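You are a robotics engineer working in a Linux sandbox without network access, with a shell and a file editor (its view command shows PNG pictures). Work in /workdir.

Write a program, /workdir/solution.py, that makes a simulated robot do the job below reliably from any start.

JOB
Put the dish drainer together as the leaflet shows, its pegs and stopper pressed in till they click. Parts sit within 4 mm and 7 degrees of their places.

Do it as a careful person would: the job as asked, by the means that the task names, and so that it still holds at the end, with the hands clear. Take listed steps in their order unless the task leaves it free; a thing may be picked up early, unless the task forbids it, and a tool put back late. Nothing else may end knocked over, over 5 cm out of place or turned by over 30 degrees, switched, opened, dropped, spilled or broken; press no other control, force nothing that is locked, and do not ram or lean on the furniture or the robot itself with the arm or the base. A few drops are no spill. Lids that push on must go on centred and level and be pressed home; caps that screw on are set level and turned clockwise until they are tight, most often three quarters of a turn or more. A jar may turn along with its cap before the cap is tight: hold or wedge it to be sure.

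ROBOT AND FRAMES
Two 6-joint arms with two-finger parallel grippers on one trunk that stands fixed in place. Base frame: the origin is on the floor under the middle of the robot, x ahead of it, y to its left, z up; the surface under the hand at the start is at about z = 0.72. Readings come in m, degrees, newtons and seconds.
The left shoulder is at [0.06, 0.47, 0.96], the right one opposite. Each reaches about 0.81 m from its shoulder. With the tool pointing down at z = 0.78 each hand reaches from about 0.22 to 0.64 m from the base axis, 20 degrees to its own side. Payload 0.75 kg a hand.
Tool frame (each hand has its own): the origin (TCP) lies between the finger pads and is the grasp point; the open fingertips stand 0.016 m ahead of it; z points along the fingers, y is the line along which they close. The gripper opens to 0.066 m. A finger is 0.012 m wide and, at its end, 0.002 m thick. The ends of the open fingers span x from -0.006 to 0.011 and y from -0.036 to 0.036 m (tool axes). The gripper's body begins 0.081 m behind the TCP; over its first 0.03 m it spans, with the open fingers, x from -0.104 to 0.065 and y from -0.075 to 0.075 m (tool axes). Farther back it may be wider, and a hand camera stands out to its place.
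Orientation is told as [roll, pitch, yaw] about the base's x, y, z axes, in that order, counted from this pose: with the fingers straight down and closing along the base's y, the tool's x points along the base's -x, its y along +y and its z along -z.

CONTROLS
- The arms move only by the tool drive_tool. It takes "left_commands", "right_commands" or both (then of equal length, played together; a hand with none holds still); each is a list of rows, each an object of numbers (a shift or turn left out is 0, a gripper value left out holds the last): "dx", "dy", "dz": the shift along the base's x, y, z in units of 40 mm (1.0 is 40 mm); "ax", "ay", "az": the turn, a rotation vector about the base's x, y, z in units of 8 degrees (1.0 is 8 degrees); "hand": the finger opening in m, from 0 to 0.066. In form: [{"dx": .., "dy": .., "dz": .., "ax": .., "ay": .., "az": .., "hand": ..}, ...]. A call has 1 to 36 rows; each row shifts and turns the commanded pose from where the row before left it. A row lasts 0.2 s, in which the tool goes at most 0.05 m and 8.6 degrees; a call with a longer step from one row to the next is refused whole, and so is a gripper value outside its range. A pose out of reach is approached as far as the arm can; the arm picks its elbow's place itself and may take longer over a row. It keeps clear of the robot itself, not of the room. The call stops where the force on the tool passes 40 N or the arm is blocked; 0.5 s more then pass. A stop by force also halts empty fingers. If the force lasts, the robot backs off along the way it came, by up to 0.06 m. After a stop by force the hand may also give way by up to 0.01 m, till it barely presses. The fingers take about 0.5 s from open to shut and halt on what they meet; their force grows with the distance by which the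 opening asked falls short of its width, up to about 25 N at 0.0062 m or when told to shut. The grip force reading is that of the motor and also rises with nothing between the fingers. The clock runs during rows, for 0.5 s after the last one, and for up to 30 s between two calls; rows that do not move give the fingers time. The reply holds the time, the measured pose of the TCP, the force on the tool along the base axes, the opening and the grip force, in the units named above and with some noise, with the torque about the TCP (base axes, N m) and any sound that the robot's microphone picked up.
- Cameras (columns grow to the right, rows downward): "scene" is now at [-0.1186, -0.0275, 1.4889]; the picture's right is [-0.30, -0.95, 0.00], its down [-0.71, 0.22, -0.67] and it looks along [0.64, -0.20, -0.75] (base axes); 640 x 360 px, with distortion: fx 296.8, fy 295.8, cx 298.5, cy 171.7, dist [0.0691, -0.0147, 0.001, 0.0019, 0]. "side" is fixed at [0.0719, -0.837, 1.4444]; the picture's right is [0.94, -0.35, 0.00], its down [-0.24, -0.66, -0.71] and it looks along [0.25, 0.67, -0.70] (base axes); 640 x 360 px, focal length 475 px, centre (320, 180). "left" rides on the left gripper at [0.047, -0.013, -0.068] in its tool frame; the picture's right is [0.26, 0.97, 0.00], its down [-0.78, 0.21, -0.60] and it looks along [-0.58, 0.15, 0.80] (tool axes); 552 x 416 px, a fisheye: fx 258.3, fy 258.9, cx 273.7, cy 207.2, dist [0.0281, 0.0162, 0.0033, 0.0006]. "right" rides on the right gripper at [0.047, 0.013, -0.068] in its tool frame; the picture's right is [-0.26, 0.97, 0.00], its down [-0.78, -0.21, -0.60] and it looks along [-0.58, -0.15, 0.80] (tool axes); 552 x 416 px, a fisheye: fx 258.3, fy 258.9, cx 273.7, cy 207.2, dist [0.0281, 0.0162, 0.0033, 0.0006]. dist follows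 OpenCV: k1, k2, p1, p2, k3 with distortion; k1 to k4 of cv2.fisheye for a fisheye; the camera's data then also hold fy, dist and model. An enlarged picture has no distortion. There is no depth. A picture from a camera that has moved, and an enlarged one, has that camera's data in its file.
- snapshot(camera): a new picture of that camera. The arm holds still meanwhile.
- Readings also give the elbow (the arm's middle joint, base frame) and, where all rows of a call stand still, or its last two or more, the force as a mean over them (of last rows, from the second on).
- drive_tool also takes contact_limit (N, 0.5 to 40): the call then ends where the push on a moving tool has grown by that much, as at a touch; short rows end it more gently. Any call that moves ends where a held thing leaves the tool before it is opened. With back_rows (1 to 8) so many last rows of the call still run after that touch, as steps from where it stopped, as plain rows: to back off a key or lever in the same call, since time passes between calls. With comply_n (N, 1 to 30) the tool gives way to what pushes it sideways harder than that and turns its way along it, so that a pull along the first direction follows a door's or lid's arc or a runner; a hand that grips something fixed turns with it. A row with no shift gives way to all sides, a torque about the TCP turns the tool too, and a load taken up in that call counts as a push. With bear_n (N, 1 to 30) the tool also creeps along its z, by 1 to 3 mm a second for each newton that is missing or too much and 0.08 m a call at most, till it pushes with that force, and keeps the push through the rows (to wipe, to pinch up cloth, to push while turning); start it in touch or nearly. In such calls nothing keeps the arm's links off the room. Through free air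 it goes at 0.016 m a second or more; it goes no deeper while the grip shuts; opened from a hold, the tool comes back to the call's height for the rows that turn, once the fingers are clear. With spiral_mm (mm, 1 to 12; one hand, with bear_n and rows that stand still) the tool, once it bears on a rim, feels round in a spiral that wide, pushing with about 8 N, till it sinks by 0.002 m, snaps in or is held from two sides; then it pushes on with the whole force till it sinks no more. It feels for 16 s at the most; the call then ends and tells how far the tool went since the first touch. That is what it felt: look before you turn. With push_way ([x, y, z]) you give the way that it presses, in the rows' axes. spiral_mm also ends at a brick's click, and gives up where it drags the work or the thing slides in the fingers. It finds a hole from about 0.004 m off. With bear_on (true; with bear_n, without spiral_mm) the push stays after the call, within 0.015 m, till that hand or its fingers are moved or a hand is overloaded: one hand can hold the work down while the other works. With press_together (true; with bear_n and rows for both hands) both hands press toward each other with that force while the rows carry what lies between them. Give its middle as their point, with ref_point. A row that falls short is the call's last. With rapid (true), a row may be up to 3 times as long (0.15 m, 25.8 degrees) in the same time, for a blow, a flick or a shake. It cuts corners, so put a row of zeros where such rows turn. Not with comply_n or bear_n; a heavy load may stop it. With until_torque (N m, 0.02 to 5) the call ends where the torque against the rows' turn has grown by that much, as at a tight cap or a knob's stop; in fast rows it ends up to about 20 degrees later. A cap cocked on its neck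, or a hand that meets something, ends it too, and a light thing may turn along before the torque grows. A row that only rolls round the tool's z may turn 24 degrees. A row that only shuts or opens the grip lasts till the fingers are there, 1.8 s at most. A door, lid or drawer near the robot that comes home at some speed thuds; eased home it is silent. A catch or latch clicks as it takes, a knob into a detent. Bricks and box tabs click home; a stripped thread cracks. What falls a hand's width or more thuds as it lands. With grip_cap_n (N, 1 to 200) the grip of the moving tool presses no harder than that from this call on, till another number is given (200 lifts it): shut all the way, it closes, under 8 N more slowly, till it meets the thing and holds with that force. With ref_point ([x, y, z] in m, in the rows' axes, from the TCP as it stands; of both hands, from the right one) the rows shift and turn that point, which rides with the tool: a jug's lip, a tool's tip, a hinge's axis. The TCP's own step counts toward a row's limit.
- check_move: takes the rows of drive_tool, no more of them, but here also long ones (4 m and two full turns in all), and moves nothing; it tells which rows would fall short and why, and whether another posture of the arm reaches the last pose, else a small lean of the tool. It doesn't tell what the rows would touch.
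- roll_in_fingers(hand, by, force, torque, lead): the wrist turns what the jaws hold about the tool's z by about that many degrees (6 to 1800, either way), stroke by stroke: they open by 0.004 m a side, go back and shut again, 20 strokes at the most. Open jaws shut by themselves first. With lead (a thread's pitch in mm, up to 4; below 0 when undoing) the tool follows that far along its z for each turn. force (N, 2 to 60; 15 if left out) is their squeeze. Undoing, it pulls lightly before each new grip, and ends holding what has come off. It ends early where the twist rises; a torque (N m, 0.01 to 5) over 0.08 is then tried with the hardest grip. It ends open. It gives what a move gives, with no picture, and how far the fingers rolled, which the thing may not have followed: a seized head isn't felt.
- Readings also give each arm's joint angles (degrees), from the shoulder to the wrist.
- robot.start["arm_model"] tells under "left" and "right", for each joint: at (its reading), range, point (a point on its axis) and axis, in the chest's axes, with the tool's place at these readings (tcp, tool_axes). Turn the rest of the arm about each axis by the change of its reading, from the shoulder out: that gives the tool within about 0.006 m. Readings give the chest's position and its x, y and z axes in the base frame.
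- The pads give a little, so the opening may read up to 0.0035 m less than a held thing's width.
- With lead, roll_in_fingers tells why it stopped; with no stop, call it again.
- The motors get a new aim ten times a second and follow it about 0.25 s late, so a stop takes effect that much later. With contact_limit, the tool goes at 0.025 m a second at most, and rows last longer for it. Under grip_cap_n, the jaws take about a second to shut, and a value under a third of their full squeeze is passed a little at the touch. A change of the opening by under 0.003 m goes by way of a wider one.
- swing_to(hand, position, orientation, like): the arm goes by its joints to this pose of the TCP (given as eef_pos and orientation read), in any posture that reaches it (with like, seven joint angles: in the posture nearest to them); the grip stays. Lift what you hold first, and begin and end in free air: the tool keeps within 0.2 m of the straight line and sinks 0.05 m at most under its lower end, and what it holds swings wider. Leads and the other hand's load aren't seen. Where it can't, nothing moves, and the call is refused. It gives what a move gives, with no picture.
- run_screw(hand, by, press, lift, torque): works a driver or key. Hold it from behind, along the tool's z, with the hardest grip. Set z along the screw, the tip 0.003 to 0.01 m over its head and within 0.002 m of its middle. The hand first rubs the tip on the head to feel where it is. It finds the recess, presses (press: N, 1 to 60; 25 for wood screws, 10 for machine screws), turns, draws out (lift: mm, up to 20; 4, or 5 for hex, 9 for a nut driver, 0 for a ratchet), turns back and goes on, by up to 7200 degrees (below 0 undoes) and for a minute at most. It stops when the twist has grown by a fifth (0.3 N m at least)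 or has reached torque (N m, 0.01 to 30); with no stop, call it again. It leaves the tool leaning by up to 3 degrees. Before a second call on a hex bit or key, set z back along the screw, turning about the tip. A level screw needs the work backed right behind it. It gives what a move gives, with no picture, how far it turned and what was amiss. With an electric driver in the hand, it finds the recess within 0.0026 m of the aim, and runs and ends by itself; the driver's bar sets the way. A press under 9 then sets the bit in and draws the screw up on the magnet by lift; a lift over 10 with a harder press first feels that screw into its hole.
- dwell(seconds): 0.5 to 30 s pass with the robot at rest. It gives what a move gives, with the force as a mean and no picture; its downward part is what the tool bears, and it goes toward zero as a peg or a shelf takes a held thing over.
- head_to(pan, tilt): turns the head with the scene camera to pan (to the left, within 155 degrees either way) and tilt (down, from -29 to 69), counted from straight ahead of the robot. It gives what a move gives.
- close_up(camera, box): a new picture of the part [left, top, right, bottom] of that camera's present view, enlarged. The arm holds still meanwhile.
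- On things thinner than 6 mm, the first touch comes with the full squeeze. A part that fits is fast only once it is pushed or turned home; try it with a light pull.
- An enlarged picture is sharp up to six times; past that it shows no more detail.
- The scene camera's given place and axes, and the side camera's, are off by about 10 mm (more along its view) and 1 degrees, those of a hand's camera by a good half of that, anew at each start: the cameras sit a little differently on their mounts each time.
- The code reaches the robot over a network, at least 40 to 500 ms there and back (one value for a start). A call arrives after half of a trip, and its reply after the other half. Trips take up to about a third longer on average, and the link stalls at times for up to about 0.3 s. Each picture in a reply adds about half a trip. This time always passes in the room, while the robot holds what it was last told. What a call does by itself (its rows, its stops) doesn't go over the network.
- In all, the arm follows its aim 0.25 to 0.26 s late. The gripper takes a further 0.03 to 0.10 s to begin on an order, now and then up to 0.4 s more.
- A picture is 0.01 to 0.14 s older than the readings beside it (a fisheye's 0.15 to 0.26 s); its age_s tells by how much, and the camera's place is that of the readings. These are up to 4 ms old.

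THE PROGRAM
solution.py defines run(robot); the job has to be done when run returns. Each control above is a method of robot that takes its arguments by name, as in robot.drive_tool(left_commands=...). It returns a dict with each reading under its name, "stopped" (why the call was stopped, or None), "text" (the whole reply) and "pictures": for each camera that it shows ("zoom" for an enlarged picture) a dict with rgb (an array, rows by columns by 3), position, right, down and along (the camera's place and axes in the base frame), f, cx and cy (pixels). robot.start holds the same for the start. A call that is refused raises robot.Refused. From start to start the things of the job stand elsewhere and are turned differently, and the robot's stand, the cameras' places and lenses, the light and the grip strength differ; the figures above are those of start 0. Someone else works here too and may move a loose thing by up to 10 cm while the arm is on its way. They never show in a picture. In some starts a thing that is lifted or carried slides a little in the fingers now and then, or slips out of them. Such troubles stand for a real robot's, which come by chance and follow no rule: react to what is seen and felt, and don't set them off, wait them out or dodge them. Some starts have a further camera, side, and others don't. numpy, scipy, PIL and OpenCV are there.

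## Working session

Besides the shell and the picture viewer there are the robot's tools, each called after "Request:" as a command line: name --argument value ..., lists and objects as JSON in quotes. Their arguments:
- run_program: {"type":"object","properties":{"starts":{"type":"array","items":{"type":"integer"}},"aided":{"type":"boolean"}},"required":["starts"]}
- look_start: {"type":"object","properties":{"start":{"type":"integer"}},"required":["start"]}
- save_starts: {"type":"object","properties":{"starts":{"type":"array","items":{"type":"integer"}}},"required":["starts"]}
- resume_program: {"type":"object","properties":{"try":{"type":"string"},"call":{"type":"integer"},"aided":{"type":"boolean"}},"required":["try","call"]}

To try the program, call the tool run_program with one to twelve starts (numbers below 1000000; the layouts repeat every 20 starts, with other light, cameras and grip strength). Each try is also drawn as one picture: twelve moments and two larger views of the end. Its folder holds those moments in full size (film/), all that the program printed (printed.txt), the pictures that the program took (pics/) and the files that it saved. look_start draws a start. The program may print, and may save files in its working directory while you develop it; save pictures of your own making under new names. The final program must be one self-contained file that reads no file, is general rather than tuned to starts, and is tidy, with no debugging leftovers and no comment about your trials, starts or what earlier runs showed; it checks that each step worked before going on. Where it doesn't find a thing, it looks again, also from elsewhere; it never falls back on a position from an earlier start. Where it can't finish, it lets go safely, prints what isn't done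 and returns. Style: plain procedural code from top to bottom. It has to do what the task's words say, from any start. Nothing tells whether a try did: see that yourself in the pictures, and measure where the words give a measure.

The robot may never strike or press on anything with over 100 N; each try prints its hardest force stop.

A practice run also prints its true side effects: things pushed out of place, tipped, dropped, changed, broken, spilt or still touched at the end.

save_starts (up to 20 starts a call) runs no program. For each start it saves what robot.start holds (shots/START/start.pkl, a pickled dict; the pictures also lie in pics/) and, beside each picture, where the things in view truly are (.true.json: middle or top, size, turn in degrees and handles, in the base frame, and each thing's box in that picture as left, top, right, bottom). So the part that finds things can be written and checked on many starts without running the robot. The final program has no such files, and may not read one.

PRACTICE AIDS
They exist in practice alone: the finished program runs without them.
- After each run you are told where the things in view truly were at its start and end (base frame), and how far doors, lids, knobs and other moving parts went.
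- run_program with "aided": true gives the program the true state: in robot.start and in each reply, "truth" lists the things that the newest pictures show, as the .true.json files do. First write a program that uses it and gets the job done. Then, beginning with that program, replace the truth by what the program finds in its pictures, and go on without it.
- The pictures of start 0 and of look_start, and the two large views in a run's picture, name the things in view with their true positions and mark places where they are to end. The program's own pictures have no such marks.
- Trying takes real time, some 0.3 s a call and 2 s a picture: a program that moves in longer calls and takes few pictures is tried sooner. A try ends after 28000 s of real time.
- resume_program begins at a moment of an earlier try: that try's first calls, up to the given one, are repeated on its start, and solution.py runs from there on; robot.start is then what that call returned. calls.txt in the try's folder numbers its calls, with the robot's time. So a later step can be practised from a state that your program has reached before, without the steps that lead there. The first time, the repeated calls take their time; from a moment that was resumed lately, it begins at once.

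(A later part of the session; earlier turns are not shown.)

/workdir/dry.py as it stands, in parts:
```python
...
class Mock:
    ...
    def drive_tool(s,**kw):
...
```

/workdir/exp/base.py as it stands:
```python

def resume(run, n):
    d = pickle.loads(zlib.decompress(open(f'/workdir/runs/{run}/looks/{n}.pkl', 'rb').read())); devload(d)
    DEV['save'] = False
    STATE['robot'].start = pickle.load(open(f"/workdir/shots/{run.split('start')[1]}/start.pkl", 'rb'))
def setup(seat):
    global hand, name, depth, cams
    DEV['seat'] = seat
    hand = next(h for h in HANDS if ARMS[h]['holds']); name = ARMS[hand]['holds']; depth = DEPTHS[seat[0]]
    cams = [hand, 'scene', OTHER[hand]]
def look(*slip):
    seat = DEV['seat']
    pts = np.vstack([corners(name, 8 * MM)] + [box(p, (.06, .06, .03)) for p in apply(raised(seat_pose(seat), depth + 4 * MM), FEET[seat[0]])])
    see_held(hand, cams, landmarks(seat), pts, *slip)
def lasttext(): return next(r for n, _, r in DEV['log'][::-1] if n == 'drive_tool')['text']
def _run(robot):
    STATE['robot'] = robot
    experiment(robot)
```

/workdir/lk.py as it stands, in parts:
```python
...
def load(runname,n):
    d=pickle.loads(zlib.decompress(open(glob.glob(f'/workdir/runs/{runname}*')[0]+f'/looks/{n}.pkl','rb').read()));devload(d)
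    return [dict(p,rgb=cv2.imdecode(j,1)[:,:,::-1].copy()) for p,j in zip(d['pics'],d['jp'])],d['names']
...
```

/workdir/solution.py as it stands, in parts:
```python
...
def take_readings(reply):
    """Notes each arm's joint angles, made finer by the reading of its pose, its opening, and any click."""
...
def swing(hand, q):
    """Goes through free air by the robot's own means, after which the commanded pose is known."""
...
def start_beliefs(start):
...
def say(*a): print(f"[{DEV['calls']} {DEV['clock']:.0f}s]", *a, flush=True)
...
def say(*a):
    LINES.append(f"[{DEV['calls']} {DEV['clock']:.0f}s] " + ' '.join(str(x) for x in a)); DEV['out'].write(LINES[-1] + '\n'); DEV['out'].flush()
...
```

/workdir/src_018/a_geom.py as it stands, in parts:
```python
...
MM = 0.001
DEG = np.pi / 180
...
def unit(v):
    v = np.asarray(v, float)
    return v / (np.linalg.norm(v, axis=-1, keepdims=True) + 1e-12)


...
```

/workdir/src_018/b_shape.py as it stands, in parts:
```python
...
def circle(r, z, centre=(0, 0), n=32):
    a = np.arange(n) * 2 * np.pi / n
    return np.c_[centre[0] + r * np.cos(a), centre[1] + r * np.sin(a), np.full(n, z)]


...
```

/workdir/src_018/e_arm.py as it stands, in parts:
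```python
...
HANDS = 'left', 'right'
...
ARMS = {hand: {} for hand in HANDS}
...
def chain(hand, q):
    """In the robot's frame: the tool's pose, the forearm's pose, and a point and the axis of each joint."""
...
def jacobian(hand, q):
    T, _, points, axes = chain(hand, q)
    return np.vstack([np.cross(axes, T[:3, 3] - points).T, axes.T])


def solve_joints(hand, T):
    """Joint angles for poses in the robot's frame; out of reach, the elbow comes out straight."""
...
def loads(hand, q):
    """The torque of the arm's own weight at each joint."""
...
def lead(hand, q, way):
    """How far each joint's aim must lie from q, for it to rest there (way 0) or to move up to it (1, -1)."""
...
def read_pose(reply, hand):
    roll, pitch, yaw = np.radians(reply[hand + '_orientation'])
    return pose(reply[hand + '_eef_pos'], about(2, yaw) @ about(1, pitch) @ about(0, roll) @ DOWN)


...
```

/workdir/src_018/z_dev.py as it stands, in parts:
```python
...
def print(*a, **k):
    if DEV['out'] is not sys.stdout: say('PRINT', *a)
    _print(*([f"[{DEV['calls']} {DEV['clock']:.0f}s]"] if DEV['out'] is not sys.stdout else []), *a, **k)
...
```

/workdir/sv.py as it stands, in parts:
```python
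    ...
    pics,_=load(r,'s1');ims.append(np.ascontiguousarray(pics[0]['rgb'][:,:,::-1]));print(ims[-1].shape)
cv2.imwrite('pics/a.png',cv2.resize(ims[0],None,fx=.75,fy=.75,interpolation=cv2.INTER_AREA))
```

```bash
cd /workdir; cat jl.py; cat > fr.py <<'EOF'
import sys,pickle,zlib,glob
exec(''.join(open(f).read() for f in sorted(glob.glob('src_018/[a-e]_*.py'))))
np.set_printoptions(precision=2, suppress=True, linewidth=220)
rows=[]
for ri,d in enumerate(sorted(glob.glob('runs/018*'))):
    L=pickle.loads(zlib.decompress(open(d+'/log.pkl','rb').read())); c=0
    for i,(n,a,b) in enumerate(L):
        if n not in('look','follow'): c+=1; last=(n,a,b)
        if n!='follow': continue
        q0,path,q,l=b; h=a
        nrows=len(last[1][h+'_commands'])
        if nrows!=len(path)+4 and len(path)<30: continue
        steps=np.diff(np.vstack([q0,path]),axis=0); ways=np.sign(steps)*(abs(steps).sum(0)>.05*DEG); w=ways[-1]
        ARMS[h]['learnt']=l
        y=path[-1]+lead(h,path[-1],w)-q
        run=np.zeros(6)
        for j in range(6):
            k=len(steps)-1
            while k>=0 and steps[k,j]*w[j]>=0: run[j]+=abs(steps[k,j]); k-=1
        ARMS[h]['learnt']=l*0
        rows.append(dict(r=ri,h=h,c=c,q=path[-1],w=w,y=y/DEG,run=run/DEG,load=loads(h,path[-1]),prior=lead(h,path[-1],w)/DEG,miss=(path[-1]-q)/DEG,n=len(path),v=abs(steps[-1])/DEG,l=l/DEG,op=last[2][h+'_gripper_width'],ff=last[2][h+'_finger_force']))
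pickle.dump(rows,open('/tmp/fr.pkl','wb')); print(len(rows))
Y=np.array([r['y']-r['prior'] for r in rows]); M=np.array([r['miss'] for r in rows])
rs=lambda x:1.48*np.median(abs(x-np.median(x,0)),0)
print('prior resid',np.median(Y,0),rs(Y),'p95',np.percentile(abs(Y),95,axis=0)); print('ilc miss',rs(M),'p95',np.percentile(abs(M),95,axis=0))
for ri in range(12):
  for h in HANDS:
    R=[r for r in rows if r['r']==ri and r['h']==h]; s=''
    for j in range(6):
        for w in (1,-1):
            x=np.array([r['y'][j]-r['prior'][j] for r in R if r['w'][j]==w and r['run'][j]>.3]); s+=f' {np.median(x):5.2f}'
        s+=' |'
    print(ri,h[0],len(R),s,'maxl',np.max([abs(r['l']).max(0) for r in R],0).round(1))
EOF
python fr.py
```

```text
import sys,pickle,zlib,numpy as np
np.set_printoptions(precision=2,suppress=True,linewidth=200)
def follows(run):
    log=pickle.loads(zlib.decompress(open(f'/workdir/runs/{run}/log.pkl','rb').read()));c=0;last=None
    for n,a,b in log:
        if n=='follow': yield c,a,b,last
        elif n!='look':
            c+=1
            if n=='drive_tool': last=(a,b)
if __name__=='__main__':
    f=lambda v:' '.join(f'{x:5.2f}' for x in np.degrees(v))
    for c,h,(q0,path,q,l),(kw,r) in follows(sys.argv[1]):
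        if int(sys.argv[2])<=c<=int(sys.argv[3]) and len(path)<14:
            w=np.sign(path[-1]-path[-2]);print(c,len(kw[h+'_commands']),'mv',f(path[-1]-path[3]),'| over',f((q-path[-1])*w),'| l',f(np.where(w>0,l[0],-l[1])),'F',np.round(r[h+'_contact_force']).astype(int))
    print(f(q))
3154
prior resid [ 0.05 -0.01  0.11  0.06 -0.15 -0.03] [0.32 0.58 0.79 0.53 0.66 0.61] p95 [1.18 2.09 4.39 2.76 3.49 3.36]
ilc miss [0.13 0.26 0.44 0.3  0.37 0.36] p95 [0.63 1.82 2.95 2.37 2.04 2.26]
0 l 131  -0.25 -0.25 | -0.31 -0.17 |  0.37  0.18 |  0.18  0.30 | -0.15  0.04 | -0.72 -0.36 | maxl [0.6 1.4 1.5 1.6 1.4 2.4]
0 r 84   0.03  0.11 | -0.05 -0.14 |  0.17  0.17 |  0.06  0.16 | -0.07 -0.13 | -0.12  0.17 | maxl [0.4 0.5 0.9 0.5 0.8 0.4]
1 l 232  -0.27 -0.09 |  0.34  0.38 | -0.21 -0.23 | -0.12 -0.00 | -0.19 -0.05 |  0.04 -0.19 | maxl [0.6 1.  0.8 0.8 0.9 1.2]
1 r 163  -0.10  0.17 |  0.63  0.56 | -0.84 -0.94 | -0.08 -0.21 | -0.14  0.40 |  0.13  0.32 | maxl [0.5 1.9 3.  1.1 2.1 1.3]
2 l 148  -0.39 -0.43 | -0.94 -0.99 |  1.57  0.93 |  0.54 -0.14 |  0.02 -0.84 | -0.27 -1.08 | maxl [0.9 2.7 4.7 1.7 4.  2.2]
2 r 35  -0.07  0.10 |  0.19  0.16 | -0.22 -0.20 | -0.13 -0.02 | -0.13  0.00 |  0.15  0.10 | maxl [0.4 0.5 0.6 0.3 0.3 0.6]
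3 l 213  -0.37 -0.14 |  0.26  0.42 | -0.52 -0.13 | -0.14  0.00 |  0.04  0.27 | -0.64 -0.14 | maxl [0.9 1.3 2.3 0.8 1.1 1.4]
3 r 207   0.02  0.68 | -0.51 -0.17 | -0.99  0.05 | -0.29  1.67 |  0.80  1.12 | -1.41  0.01 | maxl [2.2 1.8 3.8 5.1 4.4 6.8]
4 l 107  -0.15 -0.21 |  1.01  1.22 | -2.76 -0.49 | -0.68  0.55 |  0.20  1.17 | -0.57  0.73 | maxl [1.1 4.  9.2 1.9 3.4 2.3]
4 r 99   0.07  0.13 | -0.02 -0.09 |  0.12  0.33 | -0.01  0.14 | -0.11 -0.11 |  0.00  0.03 | maxl [0.3 0.3 0.6 0.8 0.4 1. ]
5 l 22   0.02  0.06 |  0.03 -0.03 | -0.08 -0.02 | -0.17 -0.04 |  0.02 -0.01 | -0.08  0.23 | maxl [0.2 0.1 0.1 0.2 0.2 0.2]
5 r 123   0.92 -0.01 | -1.11  0.19 |  0.55  3.70 |  2.17 -0.00 |  0.08 -3.09 |  0.24 -2.10 | maxl [1.3 2.2 7.3 6.4 4.9 7.9]
6 l 110   0.15  0.28 | -0.19 -0.36 |  0.48  0.31 |  0.13  0.26 | -0.45 -0.18 |  0.28 -0.03 | maxl [0.6 0.7 1.  1.6 1.1 1.2]
6 r 81  -0.13 -0.58 | -0.03 -4.51 |  0.08  5.32 |  0.33 -0.34 | -0.27 -0.43 |  0.97 -0.12 | maxl [0.2 0.5 0.6 0.7 0.5 0.4]
7 l 291   0.32  0.50 | -0.43 -0.25 |  1.77  1.07 | -0.04 -0.96 | -0.24 -1.55 |  1.91  0.13 | maxl [1.1 1.8 3.4 1.8 2.7 2.1]
7 r 52  -0.05  0.09 | -0.20  0.01 |  0.15 -0.02 |  0.03  0.02 |  0.15  0.02 |  0.12  0.25 | maxl [0.3 0.3 0.5 0.3 0.3 0.4]
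8 l 121  -0.28 -0.02 | -0.35 -0.25 |  0.79  1.35 |  0.16 -0.03 | -0.83 -1.27 | -0.20 -0.08 | maxl [0.5 1.  3.6 2.  2.6 2. ]
8 r 33  -0.03  0.12 |  0.09 -0.01 | -0.03 -0.12 | -0.09 -0.06 | -0.03  0.07 |  0.27  0.25 | maxl [0.3 0.2 0.2 0.2 0.2 0.5]
9 l 159  -0.08 -0.06 | -0.28 -0.30 |  0.10  0.22 | -0.01 -0.17 |  0.01  0.11 |  0.17 -0.35 | maxl [0.4 0.7 0.6 1.1 0.4 1. ]
9 r 143   0.16  0.12 | -0.10 -0.28 |  0.53  0.37 |  0.34 -0.42 | -0.45 -0.59 |  1.75 -0.13 | maxl [0.5 1.5 2.  1.3 2.  2.5]
10 l 336   0.40  0.51 |  0.73  0.50 |  0.03 -0.10 | -1.34  1.30 | -0.16 -1.09 | -0.14  1.31 | maxl [1.1 1.3 0.7 1.7 2.4 1.8]
10 r 52  -0.30 -0.15 | -0.03  0.21 |  0.02 -0.18 | -0.16  0.32 | -0.07  0.15 | -0.17 -0.19 | maxl [0.5 0.3 0.5 0.8 0.7 0.6]
11 l 59   0.02  0.09 |  0.29  0.06 | -0.06  0.02 | -0.01  0.02 | -0.16  0.02 | -0.23 -0.15 | maxl [0.3 0.5 0.3 0.4 0.3 0.6]
11 r 153   0.22  0.26 |  1.00  0.41 |  0.27 -1.09 |  0.75 -0.20 | -0.54  0.10 |  0.15 -0.68 | maxl [0.5 2.3 2.8 1.5 0.9 1.9]
```

```bash
cd /workdir; cat > fr2.py <<'EOF'
import sys,pickle,zlib,glob
exec(''.join(open(f).read() for f in sorted(glob.glob('src_018/[a-e]_*.py'))))
rows=pickle.load(open('/tmp/fr.pkl','rb'))
W,H=500,150; im=np.full((H*6,W*3,3),255,np.uint8)
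for n,(ri,h) in enumerate([(0,'left'),(2,'left'),(4,'left'),(7,'left'),(10,'left'),(3,'right'),(5,'right'),(1,'right'),(11,'right')]):
    R=[r for r in rows if r['r']==ri and r['h']==h]
    E=np.array([jacobian(h,r['q'])@((r['prior']-r['y'])*DEG) for r in R])
    x0=(n%3)*W; y0=(n//3)*2*H; cs=np.array([r['c'] for r in R])
    for k in (0,1):
        cv2.line(im,(x0,y0+k*H+H//2),(x0+W,y0+k*H+H//2),(200,200,200)); cv2.rectangle(im,(x0,y0+k*H),(x0+W,y0+k*H+H),(0,0,0))
        for a,col in enumerate([(0,0,255),(0,160,0),(255,0,0)]):
            v=E[:,3*k+a]/(MM*20 if k==0 else DEG*4)
            for i,u in enumerate(v): cv2.circle(im,(x0+int(i/len(v)*W),int(y0+k*H+H/2-np.clip(u,-1,1)*H/2)),1,col,-1)
    cv2.putText(im,f'{ri} {h} n={len(R)} +-20mm / +-4deg',(x0+4,y0+12),0,.4,(0,0,0))
cv2.imwrite('pics/a.png',im)
EOF
python fr2.py
```

```text
(no output)
```

View /workdir/pics/a.png

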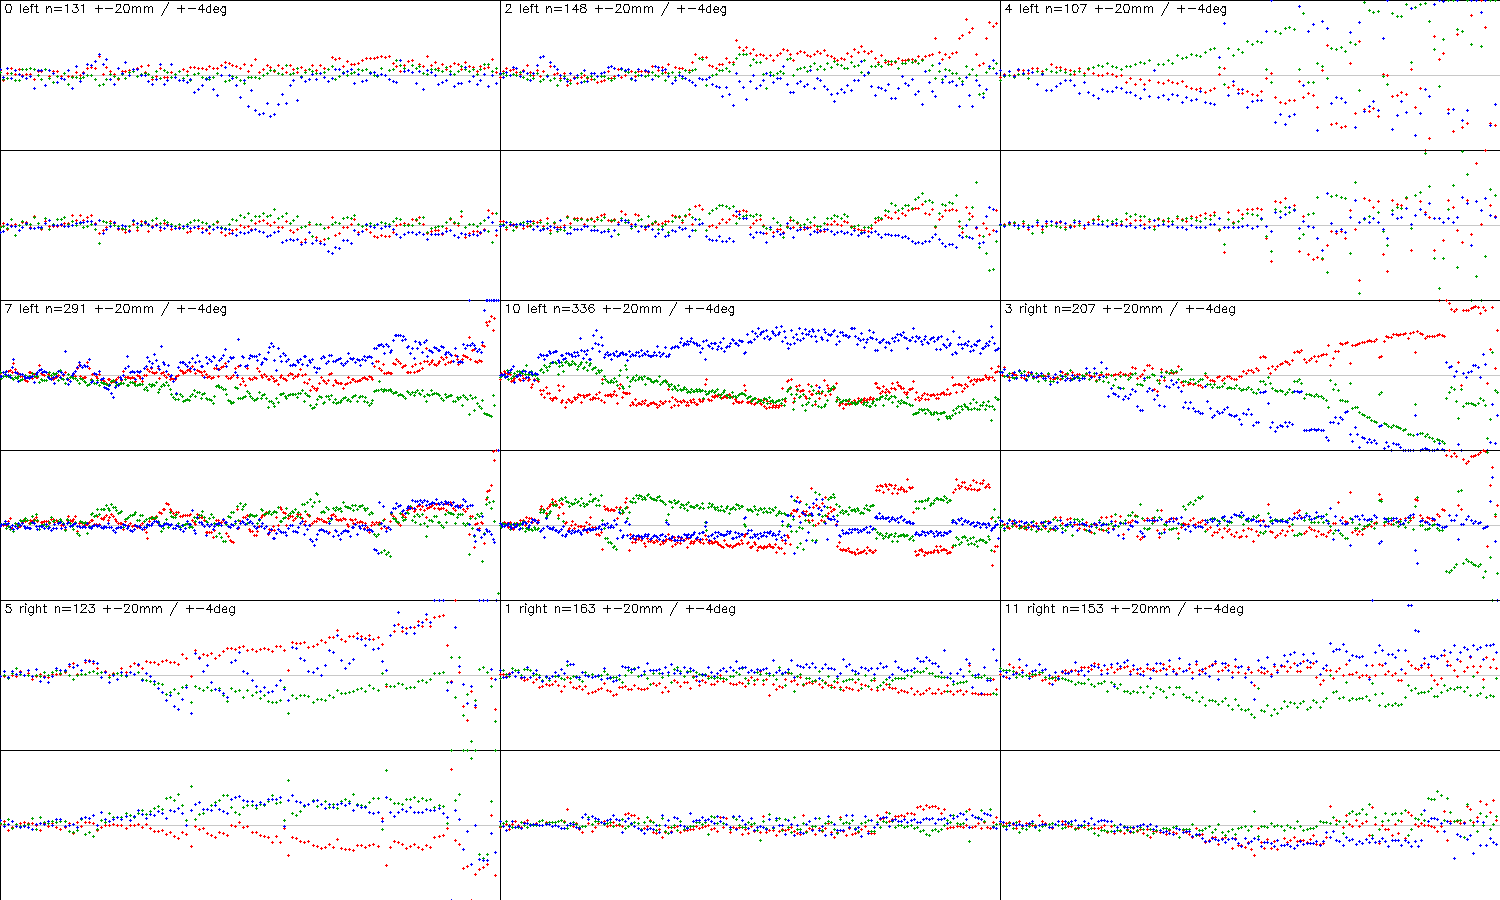

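```bash
cd /workdir; cat > fr3.py <<'EOF'
import sys,pickle,zlib,glob
exec(''.join(open(f).read() for f in sorted(glob.glob('src_018/[a-e]_*.py'))))
np.set_printoptions(precision=3, suppress=True, linewidth=220)
rows=pickle.load(open('/tmp/fr.pkl','rb'))
ds=sorted(glob.glob('runs/018*'))
for ri,h in [(0,'left'),(2,'left'),(4,'left'),(7,'left'),(10,'left'),(3,'right'),(5,'right'),(1,'right'),(11,'right')]:
    L=[x for x in pickle.loads(zlib.decompress(open(ds[ri]+'/log.pkl','rb').read())) if x[0] not in('look','follow')]
    F={}; acc=dict(last=0,first=0,sq=0,n=0,ab=0,rows=0,cross=0,lastown=0)
    for c,(n,kw,r) in enumerate(L,1):
        if n=='swing_to' and kw['hand']==h: acc={k:v*0 for k,v in acc.items()}
        if n=='drive_tool' and h+'_commands' in kw:
            S=np.array([[row.get(k,0) for k in('dx','dy','dz','ax','ay','az')] for row in kw[h+'_commands']])*np.r_[[40]*3,[8]*3]
            P=S[:,:3]
            for k,v in dict(last=P[-1],first=P[0],sq=(P*np.linalg.norm(P,axis=1)[:,None]).sum(0),ab=unit(P).sum(0),cross=np.cross(S[:,3:]*DEG,P).sum(0),lastown=np.cross(S[-1,3:]*DEG,chain(h,solve_joints(h,read_pose(r,h)))[0][:3,2]*200)).items(): acc[k]=acc[k]+v
        F[c]=dict(acc)
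    R=[r for r in rows if r['r']==ri and r['h']==h]; R=R[:int(len(R)*.6)]
    E=np.array([jacobian(h,r['q'])@((r['prior']-r['y'])*DEG) for r in R])[:,:3]/MM
    s=f'{ri}{h[0]} rms {np.sqrt((E**2).mean()):.2f}'
    for k in('last','first','sq','ab','cross','lastown'):
        X=np.array([F[r['c']][k] for r in R]); a=(X*E).sum()/(X*X).sum(); s+=f' | {k} {a:.4f} {np.sqrt(((E-a*X)**2).mean()):.2f}'
    print(s)
EOF
python fr3.py; grep -o "'stopped[^,]*" -m1 runs/018_start227/out.txt; python - <<'EOF'
import pickle,zlib
L=pickle.loads(zlib.decompress(open('/workdir/runs/018_start227/log.pkl','rb').read()))
ks={}
for n,a,b in L:
    if n=='drive_tool':
        for k in b: ks[k]=ks.get(k,0)+1
print(ks)
EOF
```

```text
0l rms 2.54 | last -0.0036 2.21 | first -0.0029 2.16 | sq 0.0001 2.50 | ab 0.0169 2.22 | cross -0.0094 2.42 | lastown 0.0002 2.54
2l rms 2.55 | last -0.0010 2.53 | first -0.0008 2.52 | sq 0.0001 2.36 | ab 0.0020 2.55 | cross -0.0180 2.15 | lastown 0.0099 2.49
4l rms 5.08 | last -0.0058 4.63 | first -0.0042 4.67 | sq -0.0001 4.96 | ab 0.0197 4.95 | cross 0.0082 4.99 | lastown -0.0370 3.74
7l rms 3.11 | last 0.0020 2.73 | first 0.0014 2.74 | sq 0.0003 2.46 | ab -0.0050 2.96 | cross -0.0031 3.07 | lastown 0.0101 2.56
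10l rms 5.85 | last 0.0038 4.48 | first 0.0028 4.48 | sq -0.0004 4.86 | ab -0.0148 5.04 | cross 0.0088 5.57 | lastown 0.0016 5.84
3r rms 4.41 | last -0.0104 2.31 | first -0.0076 2.71 | sq -0.0001 4.36 | ab 0.0230 3.82 | cross -0.0067 3.76 | lastown -0.0319 3.40
5r rms 3.81 | last 0.0027 3.77 | first 0.0006 3.80 | sq 0.0000 3.81 | ab -0.0028 3.80 | cross -0.0207 3.15 | lastown -0.0146 3.79
1r rms 1.94 | last 0.0004 1.94 | first 0.0007 1.91 | sq -0.0001 1.90 | ab -0.0167 1.71 | cross 0.0033 1.78 | lastown -0.0131 1.64
11r rms 3.58 | last 0.0020 3.49 | first 0.0015 3.49 | sq -0.0002 2.44 | ab -0.0125 3.37 | cross 0.0059 3.54 | lastown -0.0200 3.32
{'stopped': 461, 'clock': 461, 'left_eef_pos': 461, 'left_orientation': 461, 'left_contact_force': 461, 'left_torque': 461, 'left_gripper_width': 461, 'left_finger_force': 461, 'left_joint angles': 461, 'left_elbow': 461, 'right_eef_pos': 461, 'right_orientation': 461, 'right_contact_force': 461, 'right_torque': 461, 'right_gripper_width': 461, 'right_finger_force': 461, 'right_joint angles': 461, 'right_elbow': 461, "left joints allow a turn about the tool's z of": 313, 'chest position': 461, 'chest axes': 461, 'head pan, tilt': 461, 'truth': 461, "right joints allow a turn about the tool's z of": 148, 'left_mean force': 69, 'right_mean force': 69, 'heard': 2, 'stopped in row 9 (right hand)': 1}
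```

```bash
cd /workdir; cat > exp/e2.py <<'EOF'
def experiment(robot):
    start_beliefs(robot.start)
    Q = dict(left=np.array([-55, 48, 51, -10, 30, 120]) * DEG, right=np.array([-10, 42, 50, -5, 57, 8]) * DEG)
    for h in HANDS: swing(h, Q[h])
    def drive(rows): return take_readings(robot.drive_tool(left_commands=rows, right_commands=rows))
    one = [dict(dz=.5, dx=-.1, dy=0), *[dict(dz=-.125, dx=.025)] * 4, dict(dz=0), dict(dz=0)]
    def probe(tag):
        P = [[np.r_[np.array(r[h + '_eef_pos']) * 1000, r[h + '_orientation']] for h in HANDS] for r in (drive(one), drive(one))]
        say(tag, *np.mean(P, 0).round(1))
    probe('start')
    for k in range(12): drive([dict(dz=0)])
    probe('still')
    for k in range(12): drive([dict(dz=.25), dict(dz=-.25)])
    probe('updown')
    for k in range(12): drive([dict(dz=.25, ay=.1), dict(dx=.2, ax=.1), dict(dz=-.25, ax=-.1), dict(dx=-.2, ay=-.1)])
    probe('square')
    for k in range(4): drive([dict(dz=.7, dx=-.7)] * 3 + [dict(dz=-.7, dx=.7)] * 3)
    probe('big')
    for k in range(4): drive([dict(az=1)] * 4 + [dict(az=-1)] * 4)
    probe('turn')
    for k in range(6): drive([dict(dz=.3), *[dict(dz=-.01)] * 30][:31] if k % 2 else [dict(dz=.3006, dx=-.0612), *[dict(dz=-.0334, dx=.0068)] * 9])
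    probe('fine')
    for k in range(3): robot.snapshot(camera='left')
    robot.dwell(seconds=10)
    probe('dwell')
EOF
cat src/*.py exp/base.py exp/e2.py > solution.py
```

```text
(no output)
```

Request:
run_program --starts '[227,223]' --aided false

```text
start 227: the program ran to its end; ended at 131 s after 72 calls; force stops 0; side effects: none; picture: runs/022_start227/film.png
truly, at the start (base frame, m): bamboo rail middle [0.32, 0.055, 0.742], turned -87.0 degrees; bamboo rail middle [0.266, -0.241, 0.739], turned -101.0 degrees; plate hoop middle [0.402, 0.2, 0.779], turned -90.0 degrees; plate hoop middle [0.44, 0.2, 0.779], turned -90.0 degrees; plate hoop middle [0.478, 0.2, 0.779], turned -90.0 degrees; plate hoop middle [0.516, 0.2, 0.779], turned -90.0 degrees; plate hoop middle [0.554, 0.2, 0.779], turned -90.0 degrees; plate hoop middle [0.592, 0.2, 0.779], turned -90.0 degrees; cutlery cup middle [0.379, -0.453, 0.777], turned -155.0 degrees; cup divider middle [0.435, -0.325, 0.786], turned -90.0 degrees; glass peg middle [0.57, -0.425, 0.792], turned -90.0 degrees; glass peg middle [0.51, -0.425, 0.792], turned -90.0 degrees; glass peg middle [0.45, -0.425, 0.792], turned -90.0 degrees; drain stopper middle [0.245, -0.438, 0.732], turned -59.0 degrees; drainer base middle [0.485, -0.08, 0.742], turned -90.0 degrees; oak work board middle [0.445, -0.08, 0.735], turned -90.0 degrees
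truly, at the end (base frame, m): bamboo rail middle [0.32, 0.055, 0.742], turned -87.0 degrees; bamboo rail middle [0.266, -0.241, 0.739], turned -101.0 degrees; plate hoop middle [0.402, 0.2, 0.779], turned -90.0 degrees; plate hoop middle [0.44, 0.2, 0.779], turned -90.0 degrees; plate hoop middle [0.478, 0.2, 0.779], turned -90.0 degrees; plate hoop middle [0.516, 0.2, 0.779], turned -90.0 degrees; plate hoop middle [0.554, 0.2, 0.779], turned -90.0 degrees; plate hoop middle [0.592, 0.2, 0.779], turned -90.0 degrees; cutlery cup middle [0.379, -0.453, 0.777], turned -155.0 degrees; cup divider middle [0.435, -0.325, 0.786], turned -90.0 degrees; glass peg middle [0.57, -0.425, 0.792], turned -90.0 degrees; glass peg middle [0.51, -0.425, 0.792], turned -90.0 degrees; glass peg middle [0.45, -0.425, 0.792], turned -90.0 degrees; drain stopper middle [0.245, -0.438, 0.732], turned -59.0 degrees; drainer base middle [0.485, -0.08, 0.742], turned -90.0 degrees; oak work board middle [0.445, -0.08, 0.735], turned -90.0 degrees
[72 131s] cpu 0

start 223: the program ran to its end; ended at 156 s after 72 calls; force stops 0; side effects: none; picture: runs/022_start223/film.png
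truly, at the start (base frame, m): bamboo rail middle [0.301, 0.187, 0.732], turned 90.0 degrees; bamboo rail middle [0.397, -0.328, 0.741], turned 118.0 degrees; plate hoop middle [0.452, 0.35, 0.779], turned -90.0 degrees; plate hoop middle [0.49, 0.35, 0.779], turned -90.0 degrees; plate hoop middle [0.528, 0.35, 0.779], turned -90.0 degrees; plate hoop middle [0.566, 0.35, 0.779], turned -90.0 degrees; plate hoop middle [0.604, 0.35, 0.779], turned -90.0 degrees; plate hoop middle [0.642, 0.35, 0.779], turned -90.0 degrees; cutlery cup middle [0.632, -0.371, 0.773], turned 48.0 degrees; cup divider middle [0.485, -0.175, 0.786], turned -90.0 degrees; glass peg middle [0.62, -0.275, 0.792], turned -90.0 degrees; glass peg middle [0.56, -0.275, 0.792], turned -90.0 degrees; glass peg middle [0.5, -0.275, 0.792], turned -90.0 degrees; drain stopper middle [0.524, -0.229, 0.744], turned -12.0 degrees
truly, at the end (base frame, m): bamboo rail middle [0.301, 0.187, 0.732], turned 90.0 degrees; bamboo rail middle [0.397, -0.328, 0.741], turned 118.0 degrees; plate hoop middle [0.452, 0.35, 0.779], turned -90.0 degrees; plate hoop middle [0.49, 0.35, 0.779], turned -90.0 degrees; plate hoop middle [0.528, 0.35, 0.779], turned -90.0 degrees; plate hoop middle [0.566, 0.35, 0.779], turned -90.0 degrees; plate hoop middle [0.604, 0.35, 0.779], turned -90.0 degrees; plate hoop middle [0.642, 0.35, 0.779], turned -90.0 degrees; cutlery cup middle [0.632, -0.371, 0.773], turned 48.0 degrees; cup divider middle [0.485, -0.175, 0.786], turned -90.0 degrees; glass peg middle [0.62, -0.275, 0.792], turned -90.0 degrees; glass peg middle [0.56, -0.275, 0.792], turned -90.0 degrees; glass peg middle [0.5, -0.275, 0.792], turned -90.0 degrees; drain stopper middle [0.524, -0.229,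 0.744], turned -12.0 degrees; drainer base middle [0.535, 0.07, 0.742], turned -90.0 degrees; oak work board middle [0.495, 0.07, 0.735], turned -90.0 degrees
[72 156s] cpu 0
```

```bash
cd /workdir; cat runs/022_start*/out.txt | sed 's/  */ /g' | cut -c1-200
```

```text
[4 10s] start [ 455.4 -126.4 962.5 51.4 14.1 -162.1] [ 695.2 -597.1 977.7 -0.8 -32.7 -16.2]
[18 28s] still [ 455.6 -126.8 959.8 51.4 14. -162.1] [ 695.7 -596.6 976.3 -0.8 -32.5 -16.2]
[32 49s] updown [ 455.7 -126.6 957.9 51.3 14. -162.1] [ 695.3 -597. 972.8 -0.9 -32.2 -16.2]
[46 75s] square [ 454.8 -126.6 945.8 50. 13.6 -162.6] [ 695.6 -596.4 961.6 -1.3 -31. -15.8]
[52 88s] big [ 455. -126.8 964.7 51.6 14. -162.3] [ 695.8 -597.4 977.5 -1. -32.7 -16.1]
[58 104s] turn [ 454.8 -126.6 948. 50.4 13.7 -162.2] [ 695.6 -597.5 961.8 -1. -31.4 -16. ]
[66 138s] fine [ 456.2 -126.4 953.7 50.8 13.8 -162.1] [ 696.7 -596.9 969.8 -0.9 -32. -16. ]
[72 156s] dwell [ 456.2 -126.4 953.4 50.9 13.8 -162.1] [ 696.7 -596.7 970.3 -0.9 -32. -16. ]
[72 156s] PRINT cpu 0
[4 9s] start [ 455. -126.2 963.9 51.6 13.9 -162. ] [ 695.5 -596.6 977.5 -0.9 -32.6 -16. ]
[18 22s] still [ 454.5 -126.6 961.5 51.4 14. -162.2] [ 695.4 -597. 975.2 -0.9 -32.4 -16. ]
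[32 38s] updown [ 454.8 -127.3 961.4 51.4 14. -162.2] [ 696.2 -596.8 976.5 -0.9 -32.5 -16. ]
[46 60s] square [ 455. -126.2 943.6 50. 13.6 -162.5] [ 695.4 -596. 961.1 -0.8 -31.2 -16.4]
[52 71s] big [ 455.2 -126.4 962.6 51.5 14.1 -162.1] [ 695.8 -598. 979.7 -0.6 -32.8 -16.6]
[58 84s] turn [ 454.2 -126.4 945.6 50.2 13.7 -162.4] [ 696. -598.1 962.4 -1. -31.3 -16. ]
[66 116s] fine [ 456.3 -126. 953.3 50.7 13.9 -162.3] [ 696.8 -597. 968.7 -1. -31.8 -16. ]
[72 131s] dwell [ 456.2 -126.8 955. 50.9 14. -162.2] [ 696.6 -596.9 968.8 -0.9 -31.8 -16. ]
[72 131s] PRINT cpu 0
```

```bash
cd /workdir; cat > fr4.py <<'EOF'
import sys,pickle,zlib,glob
exec(''.join(open(f).read() for f in sorted(glob.glob('src_018/[a-e]_*.py'))))
np.set_printoptions(precision=1, suppress=True, linewidth=220)
rows=pickle.load(open('/tmp/fr.pkl','rb'))
ri,h,a,b=int(sys.argv[1]),sys.argv[2],int(sys.argv[3]),int(sys.argv[4])
R=[r for r in rows if r['r']==ri and r['h']==h]
for r in R[a:b]:
    E=jacobian(h,r['q'])@((r['prior']-r['y'])*DEG)
    print(r['c'],r['n'],*(E[:3]/MM).round(1),'q',*(r['q']/DEG).round().astype(int))
L=[x for x in pickle.loads(zlib.decompress(open(sorted(glob.glob('runs/018*'))[ri]+'/log.pkl','rb').read())) if x[0] not in('look','follow')]
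np.set_printoptions(precision=4)
print(np.array([[row.get(k,0) for k in('dx','dy','dz','ax','ay','az')] for row in L[r['c']-1][1][h+'_commands']]))
EOF
python fr4.py 4 left 0 48; sed -n 370,373p runs/018_start227/calls.txt
```

```text
16 22 -0.6 -1.6 1.1 q -49 32 74 0 74 1
18 8 0.0 -0.4 -0.0 q -53 28 83 1 49 -41
20 14 -0.2 -0.2 1.1 q -48 31 79 -3 45 56
22 24 -0.0 -0.6 -0.4 q 25 -12 104 0 87 28
145 30 1.3 0.1 1.6 q -34 51 67 -86 41 -127
175 30 1.1 0.3 0.5 q 25 -11 103 0 87 29
186 25 0.4 -1.0 1.2 q -23 43 67 -64 59 -127
233 7 1.8 0.5 0.6 q -8 33 93 -90 49 -114
238 30 1.7 1.0 -2.5 q 25 -11 103 0 87 28
263 27 1.1 0.3 0.2 q -8 56 49 -71 66 -136
310 46 1.5 1.4 -4.2 q -62 26 105 49 63 -5
313 3 2.8 0.8 -4.2 q -59 28 105 51 60 -6
315 9 2.1 0.7 -3.2 q -57 30 106 53 57 -7
317 9 2.1 1.2 -2.2 q -57 30 106 53 57 -7
319 9 1.5 0.8 -1.4 q -57 30 106 53 57 -7
321 9 1.3 0.2 -1.5 q -57 30 106 53 57 -7
324 8 0.2 0.9 -2.8 q -57 26 105 51 60 -2
329 34 1.8 1.0 -4.9 q -55 54 50 -9 31 128
333 9 0.3 -0.1 -1.9 q -55 54 52 -8 28 126
337 9 1.5 1.7 -4.6 q -55 54 52 -8 28 126
338 9 0.5 2.1 -5.5 q -55 54 52 -8 28 126
339 9 -0.1 2.6 -6.4 q -55 54 52 -8 28 126
341 9 -0.1 2.1 -3.7 q -55 54 52 -8 28 126
345 9 0.4 3.0 -4.5 q -55 54 52 -8 27 126
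347 9 0.0 2.3 -4.3 q -55 54 52 -8 27 126
352 9 -0.4 1.9 -3.4 q -55 54 53 -8 26 126
356 9 -0.0 1.6 -3.6 q -55 54 53 -8 25 126
358 9 -1.9 2.3 -4.6 q -55 54 53 -8 25 126
362 9 -1.0 2.2 -4.6 q -55 53 55 -9 24 126
364 9 -2.6 2.7 -5.6 q -55 53 55 -9 24 126
368 9 -1.2 3.4 -6.3 q -55 53 55 -9 24 126
369 9 -2.6 3.2 -3.8 q -55 53 55 -9 24 126
370 9 -1.4 3.9 -5.8 q -55 53 55 -9 24 126
372 9 1.3 1.2 1.1 q -55 52 54 -8 25 125
375 3 -2.1 2.9 -6.0 q -55 52 54 -8 25 126
379 9 -2.3 2.9 -5.5 q -55 53 55 -9 23 126
384 9 -1.5 3.8 -6.5 q -55 53 55 -9 23 126
389 9 -2.0 3.1 -5.2 q -56 53 56 -9 22 126
394 9 -2.4 5.2 -5.5 q -56 53 56 -8 22 125
398 9 -1.9 4.5 -7.3 q -56 53 56 -8 21 125
399 9 -3.1 4.6 -5.9 q -56 53 56 -8 21 125
400 9 -3.5 5.4 -6.7 q -56 53 56 -8 21 125
402 9 -3.8 5.2 -6.5 q -56 53 56 -8 21 125
407 9 -3.6 5.0 -4.4 q -56 53 56 -8 21 125
411 9 -4.6 5.9 -7.3 q -56 53 56 -7 21 124
412 9 -4.2 6.7 -7.5 q -56 53 56 -7 21 124
413 9 -3.6 7.1 -7.8 q -56 53 56 -7 21 124
415 9 0.2 2.0 4.6 q -56 51 56 -7 23 124
[[-0.0141  0.0375  0.5621 -0.1576 -0.0861  0.    ]
 [-0.0029  0.0034  0.0697 -0.0002  0.0001 -0.0007]
 [-0.0029  0.0034  0.0697 -0.0002  0.0001 -0.0007]
 [-0.0029  0.0034  0.0697 -0.0002  0.0001 -0.0007]
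 [-0.0029  0.0034  0.0697 -0.0002  0.0001 -0.0007]
 [-0.0029  0.0034  0.0697 -0.0002  0.0001 -0.0007]
 [-0.003   0.0034  0.0697 -0.0002  0.0001 -0.0007]
 [-0.003   0.0034  0.0697 -0.0002  0.0001 -0.0007]
 [-0.003   0.0034  0.0697 -0.0002  0.0001 -0.0007]
 [ 0.      0.      0.      0.     -0.     -0.    ]
 [ 0.      0.      0.      0.     -0.     -0.    ]
 [ 0.      0.      0.      0.     -0.     -0.    ]
 [ 0.0338 -0.0349 -0.3969  0.1172  0.0717  0.0097]]
370 789.6 s drive_tool
371 794.3 s drive_tool
372 797.5 s drive_tool
373 803.2 s drive_tool
```

```bash
cd /workdir; cat > fr3.py <<'EOF'
import sys,pickle,zlib,glob
exec(''.join(open(f).read() for f in sorted(glob.glob('src_018/[a-e]_*.py'))))
np.set_printoptions(precision=3, suppress=True, linewidth=220)
rows=pickle.load(open('/tmp/fr.pkl','rb'))
ds=sorted(glob.glob('runs/018*'))
H=dict(r2=lambda P:P.round(2)-P,r3=lambda P:P.round(3)-P,r4=lambda P:P.round(4)-P,t3=lambda P:np.trunc(P*1000)/1000-P,dz=lambda P:-P*(abs(P)<.005),dz2=lambda P:-P*(abs(P)<.01),
       mm=lambda P:(P*40).round(1)/40-P,one=lambda P:P*0+np.array([1,0,0])*0+1e-9)
for ri,h in [(0,'left'),(2,'left'),(4,'left'),(7,'left'),(10,'left'),(3,'right'),(5,'right'),(1,'right'),(11,'right')]:
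    L=[x for x in pickle.loads(zlib.decompress(open(ds[ri]+'/log.pkl','rb').read())) if x[0] not in('look','follow')]
    F={}; acc={k:np.zeros(3) for k in H}
    for c,(n,kw,r) in enumerate(L,1):
        if n=='swing_to' and kw['hand']==h: acc={k:v*0 for k,v in acc.items()}
        if n=='drive_tool' and h+'_commands' in kw:
            P=np.array([[row.get(k,0) for k in('dx','dy','dz')] for row in kw[h+'_commands']],float)
            for k,f in H.items(): acc[k]=acc[k]+f(P).sum(0)*40
        F[c]=dict(acc)
    R=[r for r in rows if r['r']==ri and r['h']==h]; R=R[:int(len(R)*.6)]
    E=np.array([jacobian(h,r['q'])@((r['prior']-r['y'])*DEG) for r in R])[:,:3]/MM
    s=f'{ri}{h[0]} rms {np.sqrt((E**2).mean()):.2f}'
    for k in list(H)[:-1]:
        X=np.array([F[r['c']][k] for r in R]); a=(X*E).sum()/(X*X).sum(); s+=f' | {k} {a:.2f} {np.sqrt(((E-a*X)**2).mean()):.2f}'
    print(s)
EOF
python fr3.py
```

```text
0l rms 2.54 | r2 0.31 2.29 | r3 0.63 2.51 | r4 17.77 2.49 | t3 -0.23 2.44 | dz 0.13 2.46 | dz2 0.04 2.52 | mm 1.30 2.09
2l rms 2.55 | r2 0.36 2.21 | r3 -1.06 2.51 | r4 24.59 2.40 | t3 0.23 2.46 | dz 0.23 2.23 | dz2 0.10 2.22 | mm 1.07 1.61
4l rms 5.08 | r2 -0.40 4.70 | r3 -3.51 4.48 | r4 132.98 4.37 | t3 0.37 5.05 | dz -0.48 5.00 | dz2 -0.45 4.47 | mm 0.55 4.90
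7l rms 3.11 | r2 0.09 2.93 | r3 0.25 3.08 | r4 -9.85 3.06 | t3 0.24 2.63 | dz 0.14 2.62 | dz2 0.08 2.75 | mm 0.92 1.62
10l rms 5.85 | r2 -0.03 5.84 | r3 -0.51 5.84 | r4 -12.03 5.83 | t3 0.31 5.52 | dz -0.01 5.85 | dz2 -0.05 5.77 | mm 1.13 4.46
3r rms 4.41 | r2 0.19 4.25 | r3 0.34 4.41 | r4 113.30 3.05 | t3 -0.64 3.74 | dz -0.30 4.38 | dz2 -0.35 4.24 | mm 2.07 2.48
5r rms 3.81 | r2 -0.35 3.09 | r3 0.71 3.80 | r4 -9.04 3.80 | t3 -0.13 3.80 | dz -0.81 2.42 | dz2 -0.25 3.78 | mm 0.72 3.20
1r rms 1.94 | r2 0.06 1.93 | r3 -1.00 1.70 | r4 -3.80 1.94 | t3 1.51 1.40 | dz -0.51 1.78 | dz2 -0.12 1.72 | mm 0.89 1.14
11r rms 3.58 | r2 -0.61 2.06 | r3 2.86 2.44 | r4 28.47 3.02 | t3 0.42 3.50 | dz -0.30 2.36 | dz2 -0.19 2.09 | mm 0.99 2.22
```

```bash
cd /workdir; cat > fr3.py <<'EOF'
import sys,pickle,zlib,glob
exec(''.join(open(f).read() for f in sorted(glob.glob('src_018/[a-e]_*.py'))))
np.set_printoptions(precision=3, suppress=True, linewidth=220)
rows=pickle.load(open('/tmp/fr.pkl','rb'))
ds=sorted(glob.glob('runs/018*'))
g=lambda s:(lambda P:(P/s).round()*s-P)
def both(a,b): return lambda P:(((P/a).round()*a)/b).round()*b-P
for part,sc,H in ((slice(0,3),40,{'.04':g(.04),'.1':g(.1),'.2':g(.2),'.04>.1':both(.04,.1),'.004>.1':both(.004,.1),'.1>.04':both(.1,.04),'.1>.2':both(.1,.2),'.1>.05':both(.1,.05)}),(slice(3,6),8,{'.008':g(.008),'.01':g(.01),'.02':g(.02),'.05':g(.05),'mrad':g(.0573),'.1':g(.1),'.08':g(.08)})):
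  for ri,h in [(0,'left'),(2,'left'),(4,'left'),(7,'left'),(3,'right'),(5,'right'),(1,'right'),(11,'right')]:
    L=[x for x in pickle.loads(zlib.decompress(open(ds[ri]+'/log.pkl','rb').read())) if x[0] not in('look','follow')]
    F={}; acc={k:np.zeros(3) for k in H}
    for c,(n,kw,r) in enumerate(L,1):
        if n=='swing_to' and kw['hand']==h: acc={k:v*0 for k,v in acc.items()}
        if n=='drive_tool' and h+'_commands' in kw:
            P=np.array([[row.get(k,0) for k in('dx','dy','dz','ax','ay','az')[part]] for row in kw[h+'_commands']],float)*sc
            for k,f in H.items(): acc[k]=acc[k]+f(P).sum(0)
        F[c]=dict(acc)
    R=[r for r in rows if r['r']==ri and r['h']==h]; R=R[:int(len(R)*.6)]
    E=np.array([jacobian(h,r['q'])@((r['prior']-r['y'])*DEG) for r in R])[:,part]/(MM if sc==40 else DEG)
    s=f'{ri}{h[0]} rms {np.sqrt((E**2).mean()):.2f}'
    for k in H:
        X=np.array([F[r['c']][k] for r in R]); a=(X*E).sum()/(X*X).sum(); s+=f' | {k} {a:.2f} {np.sqrt(((E-a*X)**2).mean()):.2f}'
    print(s)
EOF
python fr3.py
```

```text
0l rms 2.54 | .04 0.63 2.51 | .1 1.30 2.09 | .2 0.56 2.13 | .04>.1 0.62 2.18 | .004>.1 1.30 2.09 | .1>.04 1.08 2.04 | .1>.2 0.33 2.39 | .1>.05 1.30 2.09
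2l rms 2.55 | .04 -1.06 2.51 | .1 1.07 1.61 | .2 0.22 2.37 | .04>.1 0.97 1.86 | .004>.1 1.07 1.61 | .1>.04 0.71 1.71 | .1>.2 0.23 1.94 | .1>.05 1.07 1.61
4l rms 5.08 | .04 -3.51 4.48 | .1 0.55 4.90 | .2 1.22 3.88 | .04>.1 1.28 4.46 | .004>.1 0.55 4.90 | .1>.04 1.73 4.63 | .1>.2 -0.60 4.67 | .1>.05 0.55 4.90
7l rms 3.11 | .04 0.25 3.08 | .1 0.92 1.62 | .2 -0.31 2.43 | .04>.1 0.52 2.61 | .004>.1 0.92 1.62 | .1>.04 0.76 2.27 | .1>.2 0.06 3.08 | .1>.05 0.92 1.62
3r rms 4.41 | .04 0.34 4.41 | .1 2.07 2.48 | .2 -0.69 3.97 | .04>.1 1.50 2.71 | .004>.1 2.07 2.48 | .1>.04 1.77 2.49 | .1>.2 0.41 3.89 | .1>.05 2.07 2.48
5r rms 3.81 | .04 0.71 3.80 | .1 0.72 3.20 | .2 -0.26 3.46 | .04>.1 0.64 3.62 | .004>.1 0.72 3.20 | .1>.04 1.32 3.25 | .1>.2 -0.34 3.44 | .1>.05 0.72 3.20
1r rms 1.94 | .04 -1.00 1.70 | .1 0.89 1.14 | .2 0.40 1.90 | .04>.1 0.66 1.39 | .004>.1 0.89 1.14 | .1>.04 0.89 1.36 | .1>.2 0.11 1.92 | .1>.05 0.89 1.14
11r rms 3.58 | .04 2.86 2.44 | .1 0.99 2.22 | .2 0.33 3.53 | .04>.1 0.82 2.67 | .004>.1 0.99 2.22 | .1>.04 1.17 2.32 | .1>.2 -0.43 3.41 | .1>.05 0.99 2.22
0l rms 0.28 | .008 0.22 0.28 | .01 1.11 0.22 | .02 -0.58 0.24 | .05 -0.04 0.28 | mrad -0.25 0.24 | .1 -0.11 0.27 | .08 0.18 0.27
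2l rms 0.39 | .008 1.68 0.37 | .01 1.23 0.33 | .02 -0.77 0.36 | .05 0.05 0.39 | mrad -0.21 0.35 | .1 0.06 0.39 | .08 0.04 0.39
4l rms 0.43 | .008 0.14 0.43 | .01 1.37 0.42 | .02 0.44 0.43 | .05 -0.23 0.42 | mrad -0.30 0.40 | .1 -0.15 0.42 | .08 -0.12 0.42
7l rms 0.38 | .008 0.63 0.33 | .01 -0.43 0.38 | .02 -0.53 0.36 | .05 -0.13 0.36 | mrad 0.03 0.38 | .1 -0.03 0.37 | .08 0.12 0.37
3r rms 0.37 | .008 0.82 0.36 | .01 1.35 0.35 | .02 -0.10 0.37 | .05 0.06 0.36 | mrad 0.03 0.37 | .1 -0.08 0.36 | .08 -0.00 0.37
5r rms 0.70 | .008 0.06 0.70 | .01 1.05 0.63 | .02 -0.66 0.55 | .05 0.22 0.65 | mrad 0.33 0.68 | .1 0.21 0.64 | .08 0.37 0.49
1r rms 0.26 | .008 0.36 0.26 | .01 -0.26 0.25 | .02 -0.08 0.26 | .05 -0.02 0.26 | mrad 0.01 0.26 | .1 0.05 0.25 | .08 0.02 0.26
11r rms 0.50 | .008 0.36 0.49 | .01 1.35 0.25 | .02 0.28 0.49 | .05 -0.77 0.44 | mrad -0.26 0.33 | .1 -0.26 0.31 | .08 0.10 0.49
```

```bash
cd /workdir; cat > fr2.py <<'EOF'
import sys,pickle,zlib,glob
exec(''.join(open(f).read() for f in sorted(glob.glob('src_018/[a-e]_*.py'))))
rows=pickle.load(open('/tmp/fr.pkl','rb')); ds=sorted(glob.glob('runs/018*'))
W,H=400,200; im=np.full((H*3,W*3,3),255,np.uint8)
for n,(ri,h) in enumerate([(0,'left'),(2,'left'),(4,'left'),(7,'left'),(10,'left'),(3,'right'),(5,'right'),(1,'right'),(11,'right')]):
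    L=[x for x in pickle.loads(zlib.decompress(open(ds[ri]+'/log.pkl','rb').read())) if x[0] not in('look','follow')]
    F={}; acc=np.zeros(3)
    for c,(nm,kw,r) in enumerate(L,1):
        if nm=='swing_to' and kw['hand']==h: acc=acc*0
        if nm=='drive_tool' and h+'_commands' in kw:
            P=np.array([[row.get(k,0) for k in('dx','dy','dz')] for row in kw[h+'_commands']],float)*40
            acc=acc+(P.round(1)-P).sum(0)
        F[c]=acc
    R=[r for r in rows if r['r']==ri and r['h']==h]
    E=np.array([(jacobian(h,r['q'])@((r['prior']-r['y'])*DEG))[:3]/MM-F[r['c']] for r in R])
    x0=(n%3)*W; y0=(n//3)*H
    cv2.line(im,(x0,y0+H//2),(x0+W,y0+H//2),(200,200,200)); cv2.rectangle(im,(x0,y0),(x0+W,y0+H),(0,0,0))
    for a,col in enumerate([(0,0,255),(0,160,0),(255,0,0)]):
        for i,u in enumerate(E[:,a]/20): cv2.circle(im,(x0+int(i/len(E)*W),int(y0+H/2-np.clip(u,-1,1)*H/2)),1,col,-1)
    cv2.putText(im,f'{ri} {h} n={len(R)} +-20mm',(x0+4,y0+12),0,.4,(0,0,0))
cv2.imwrite('pics/a.png',im)
EOF
python fr2.py
```

```text
(no output)
```

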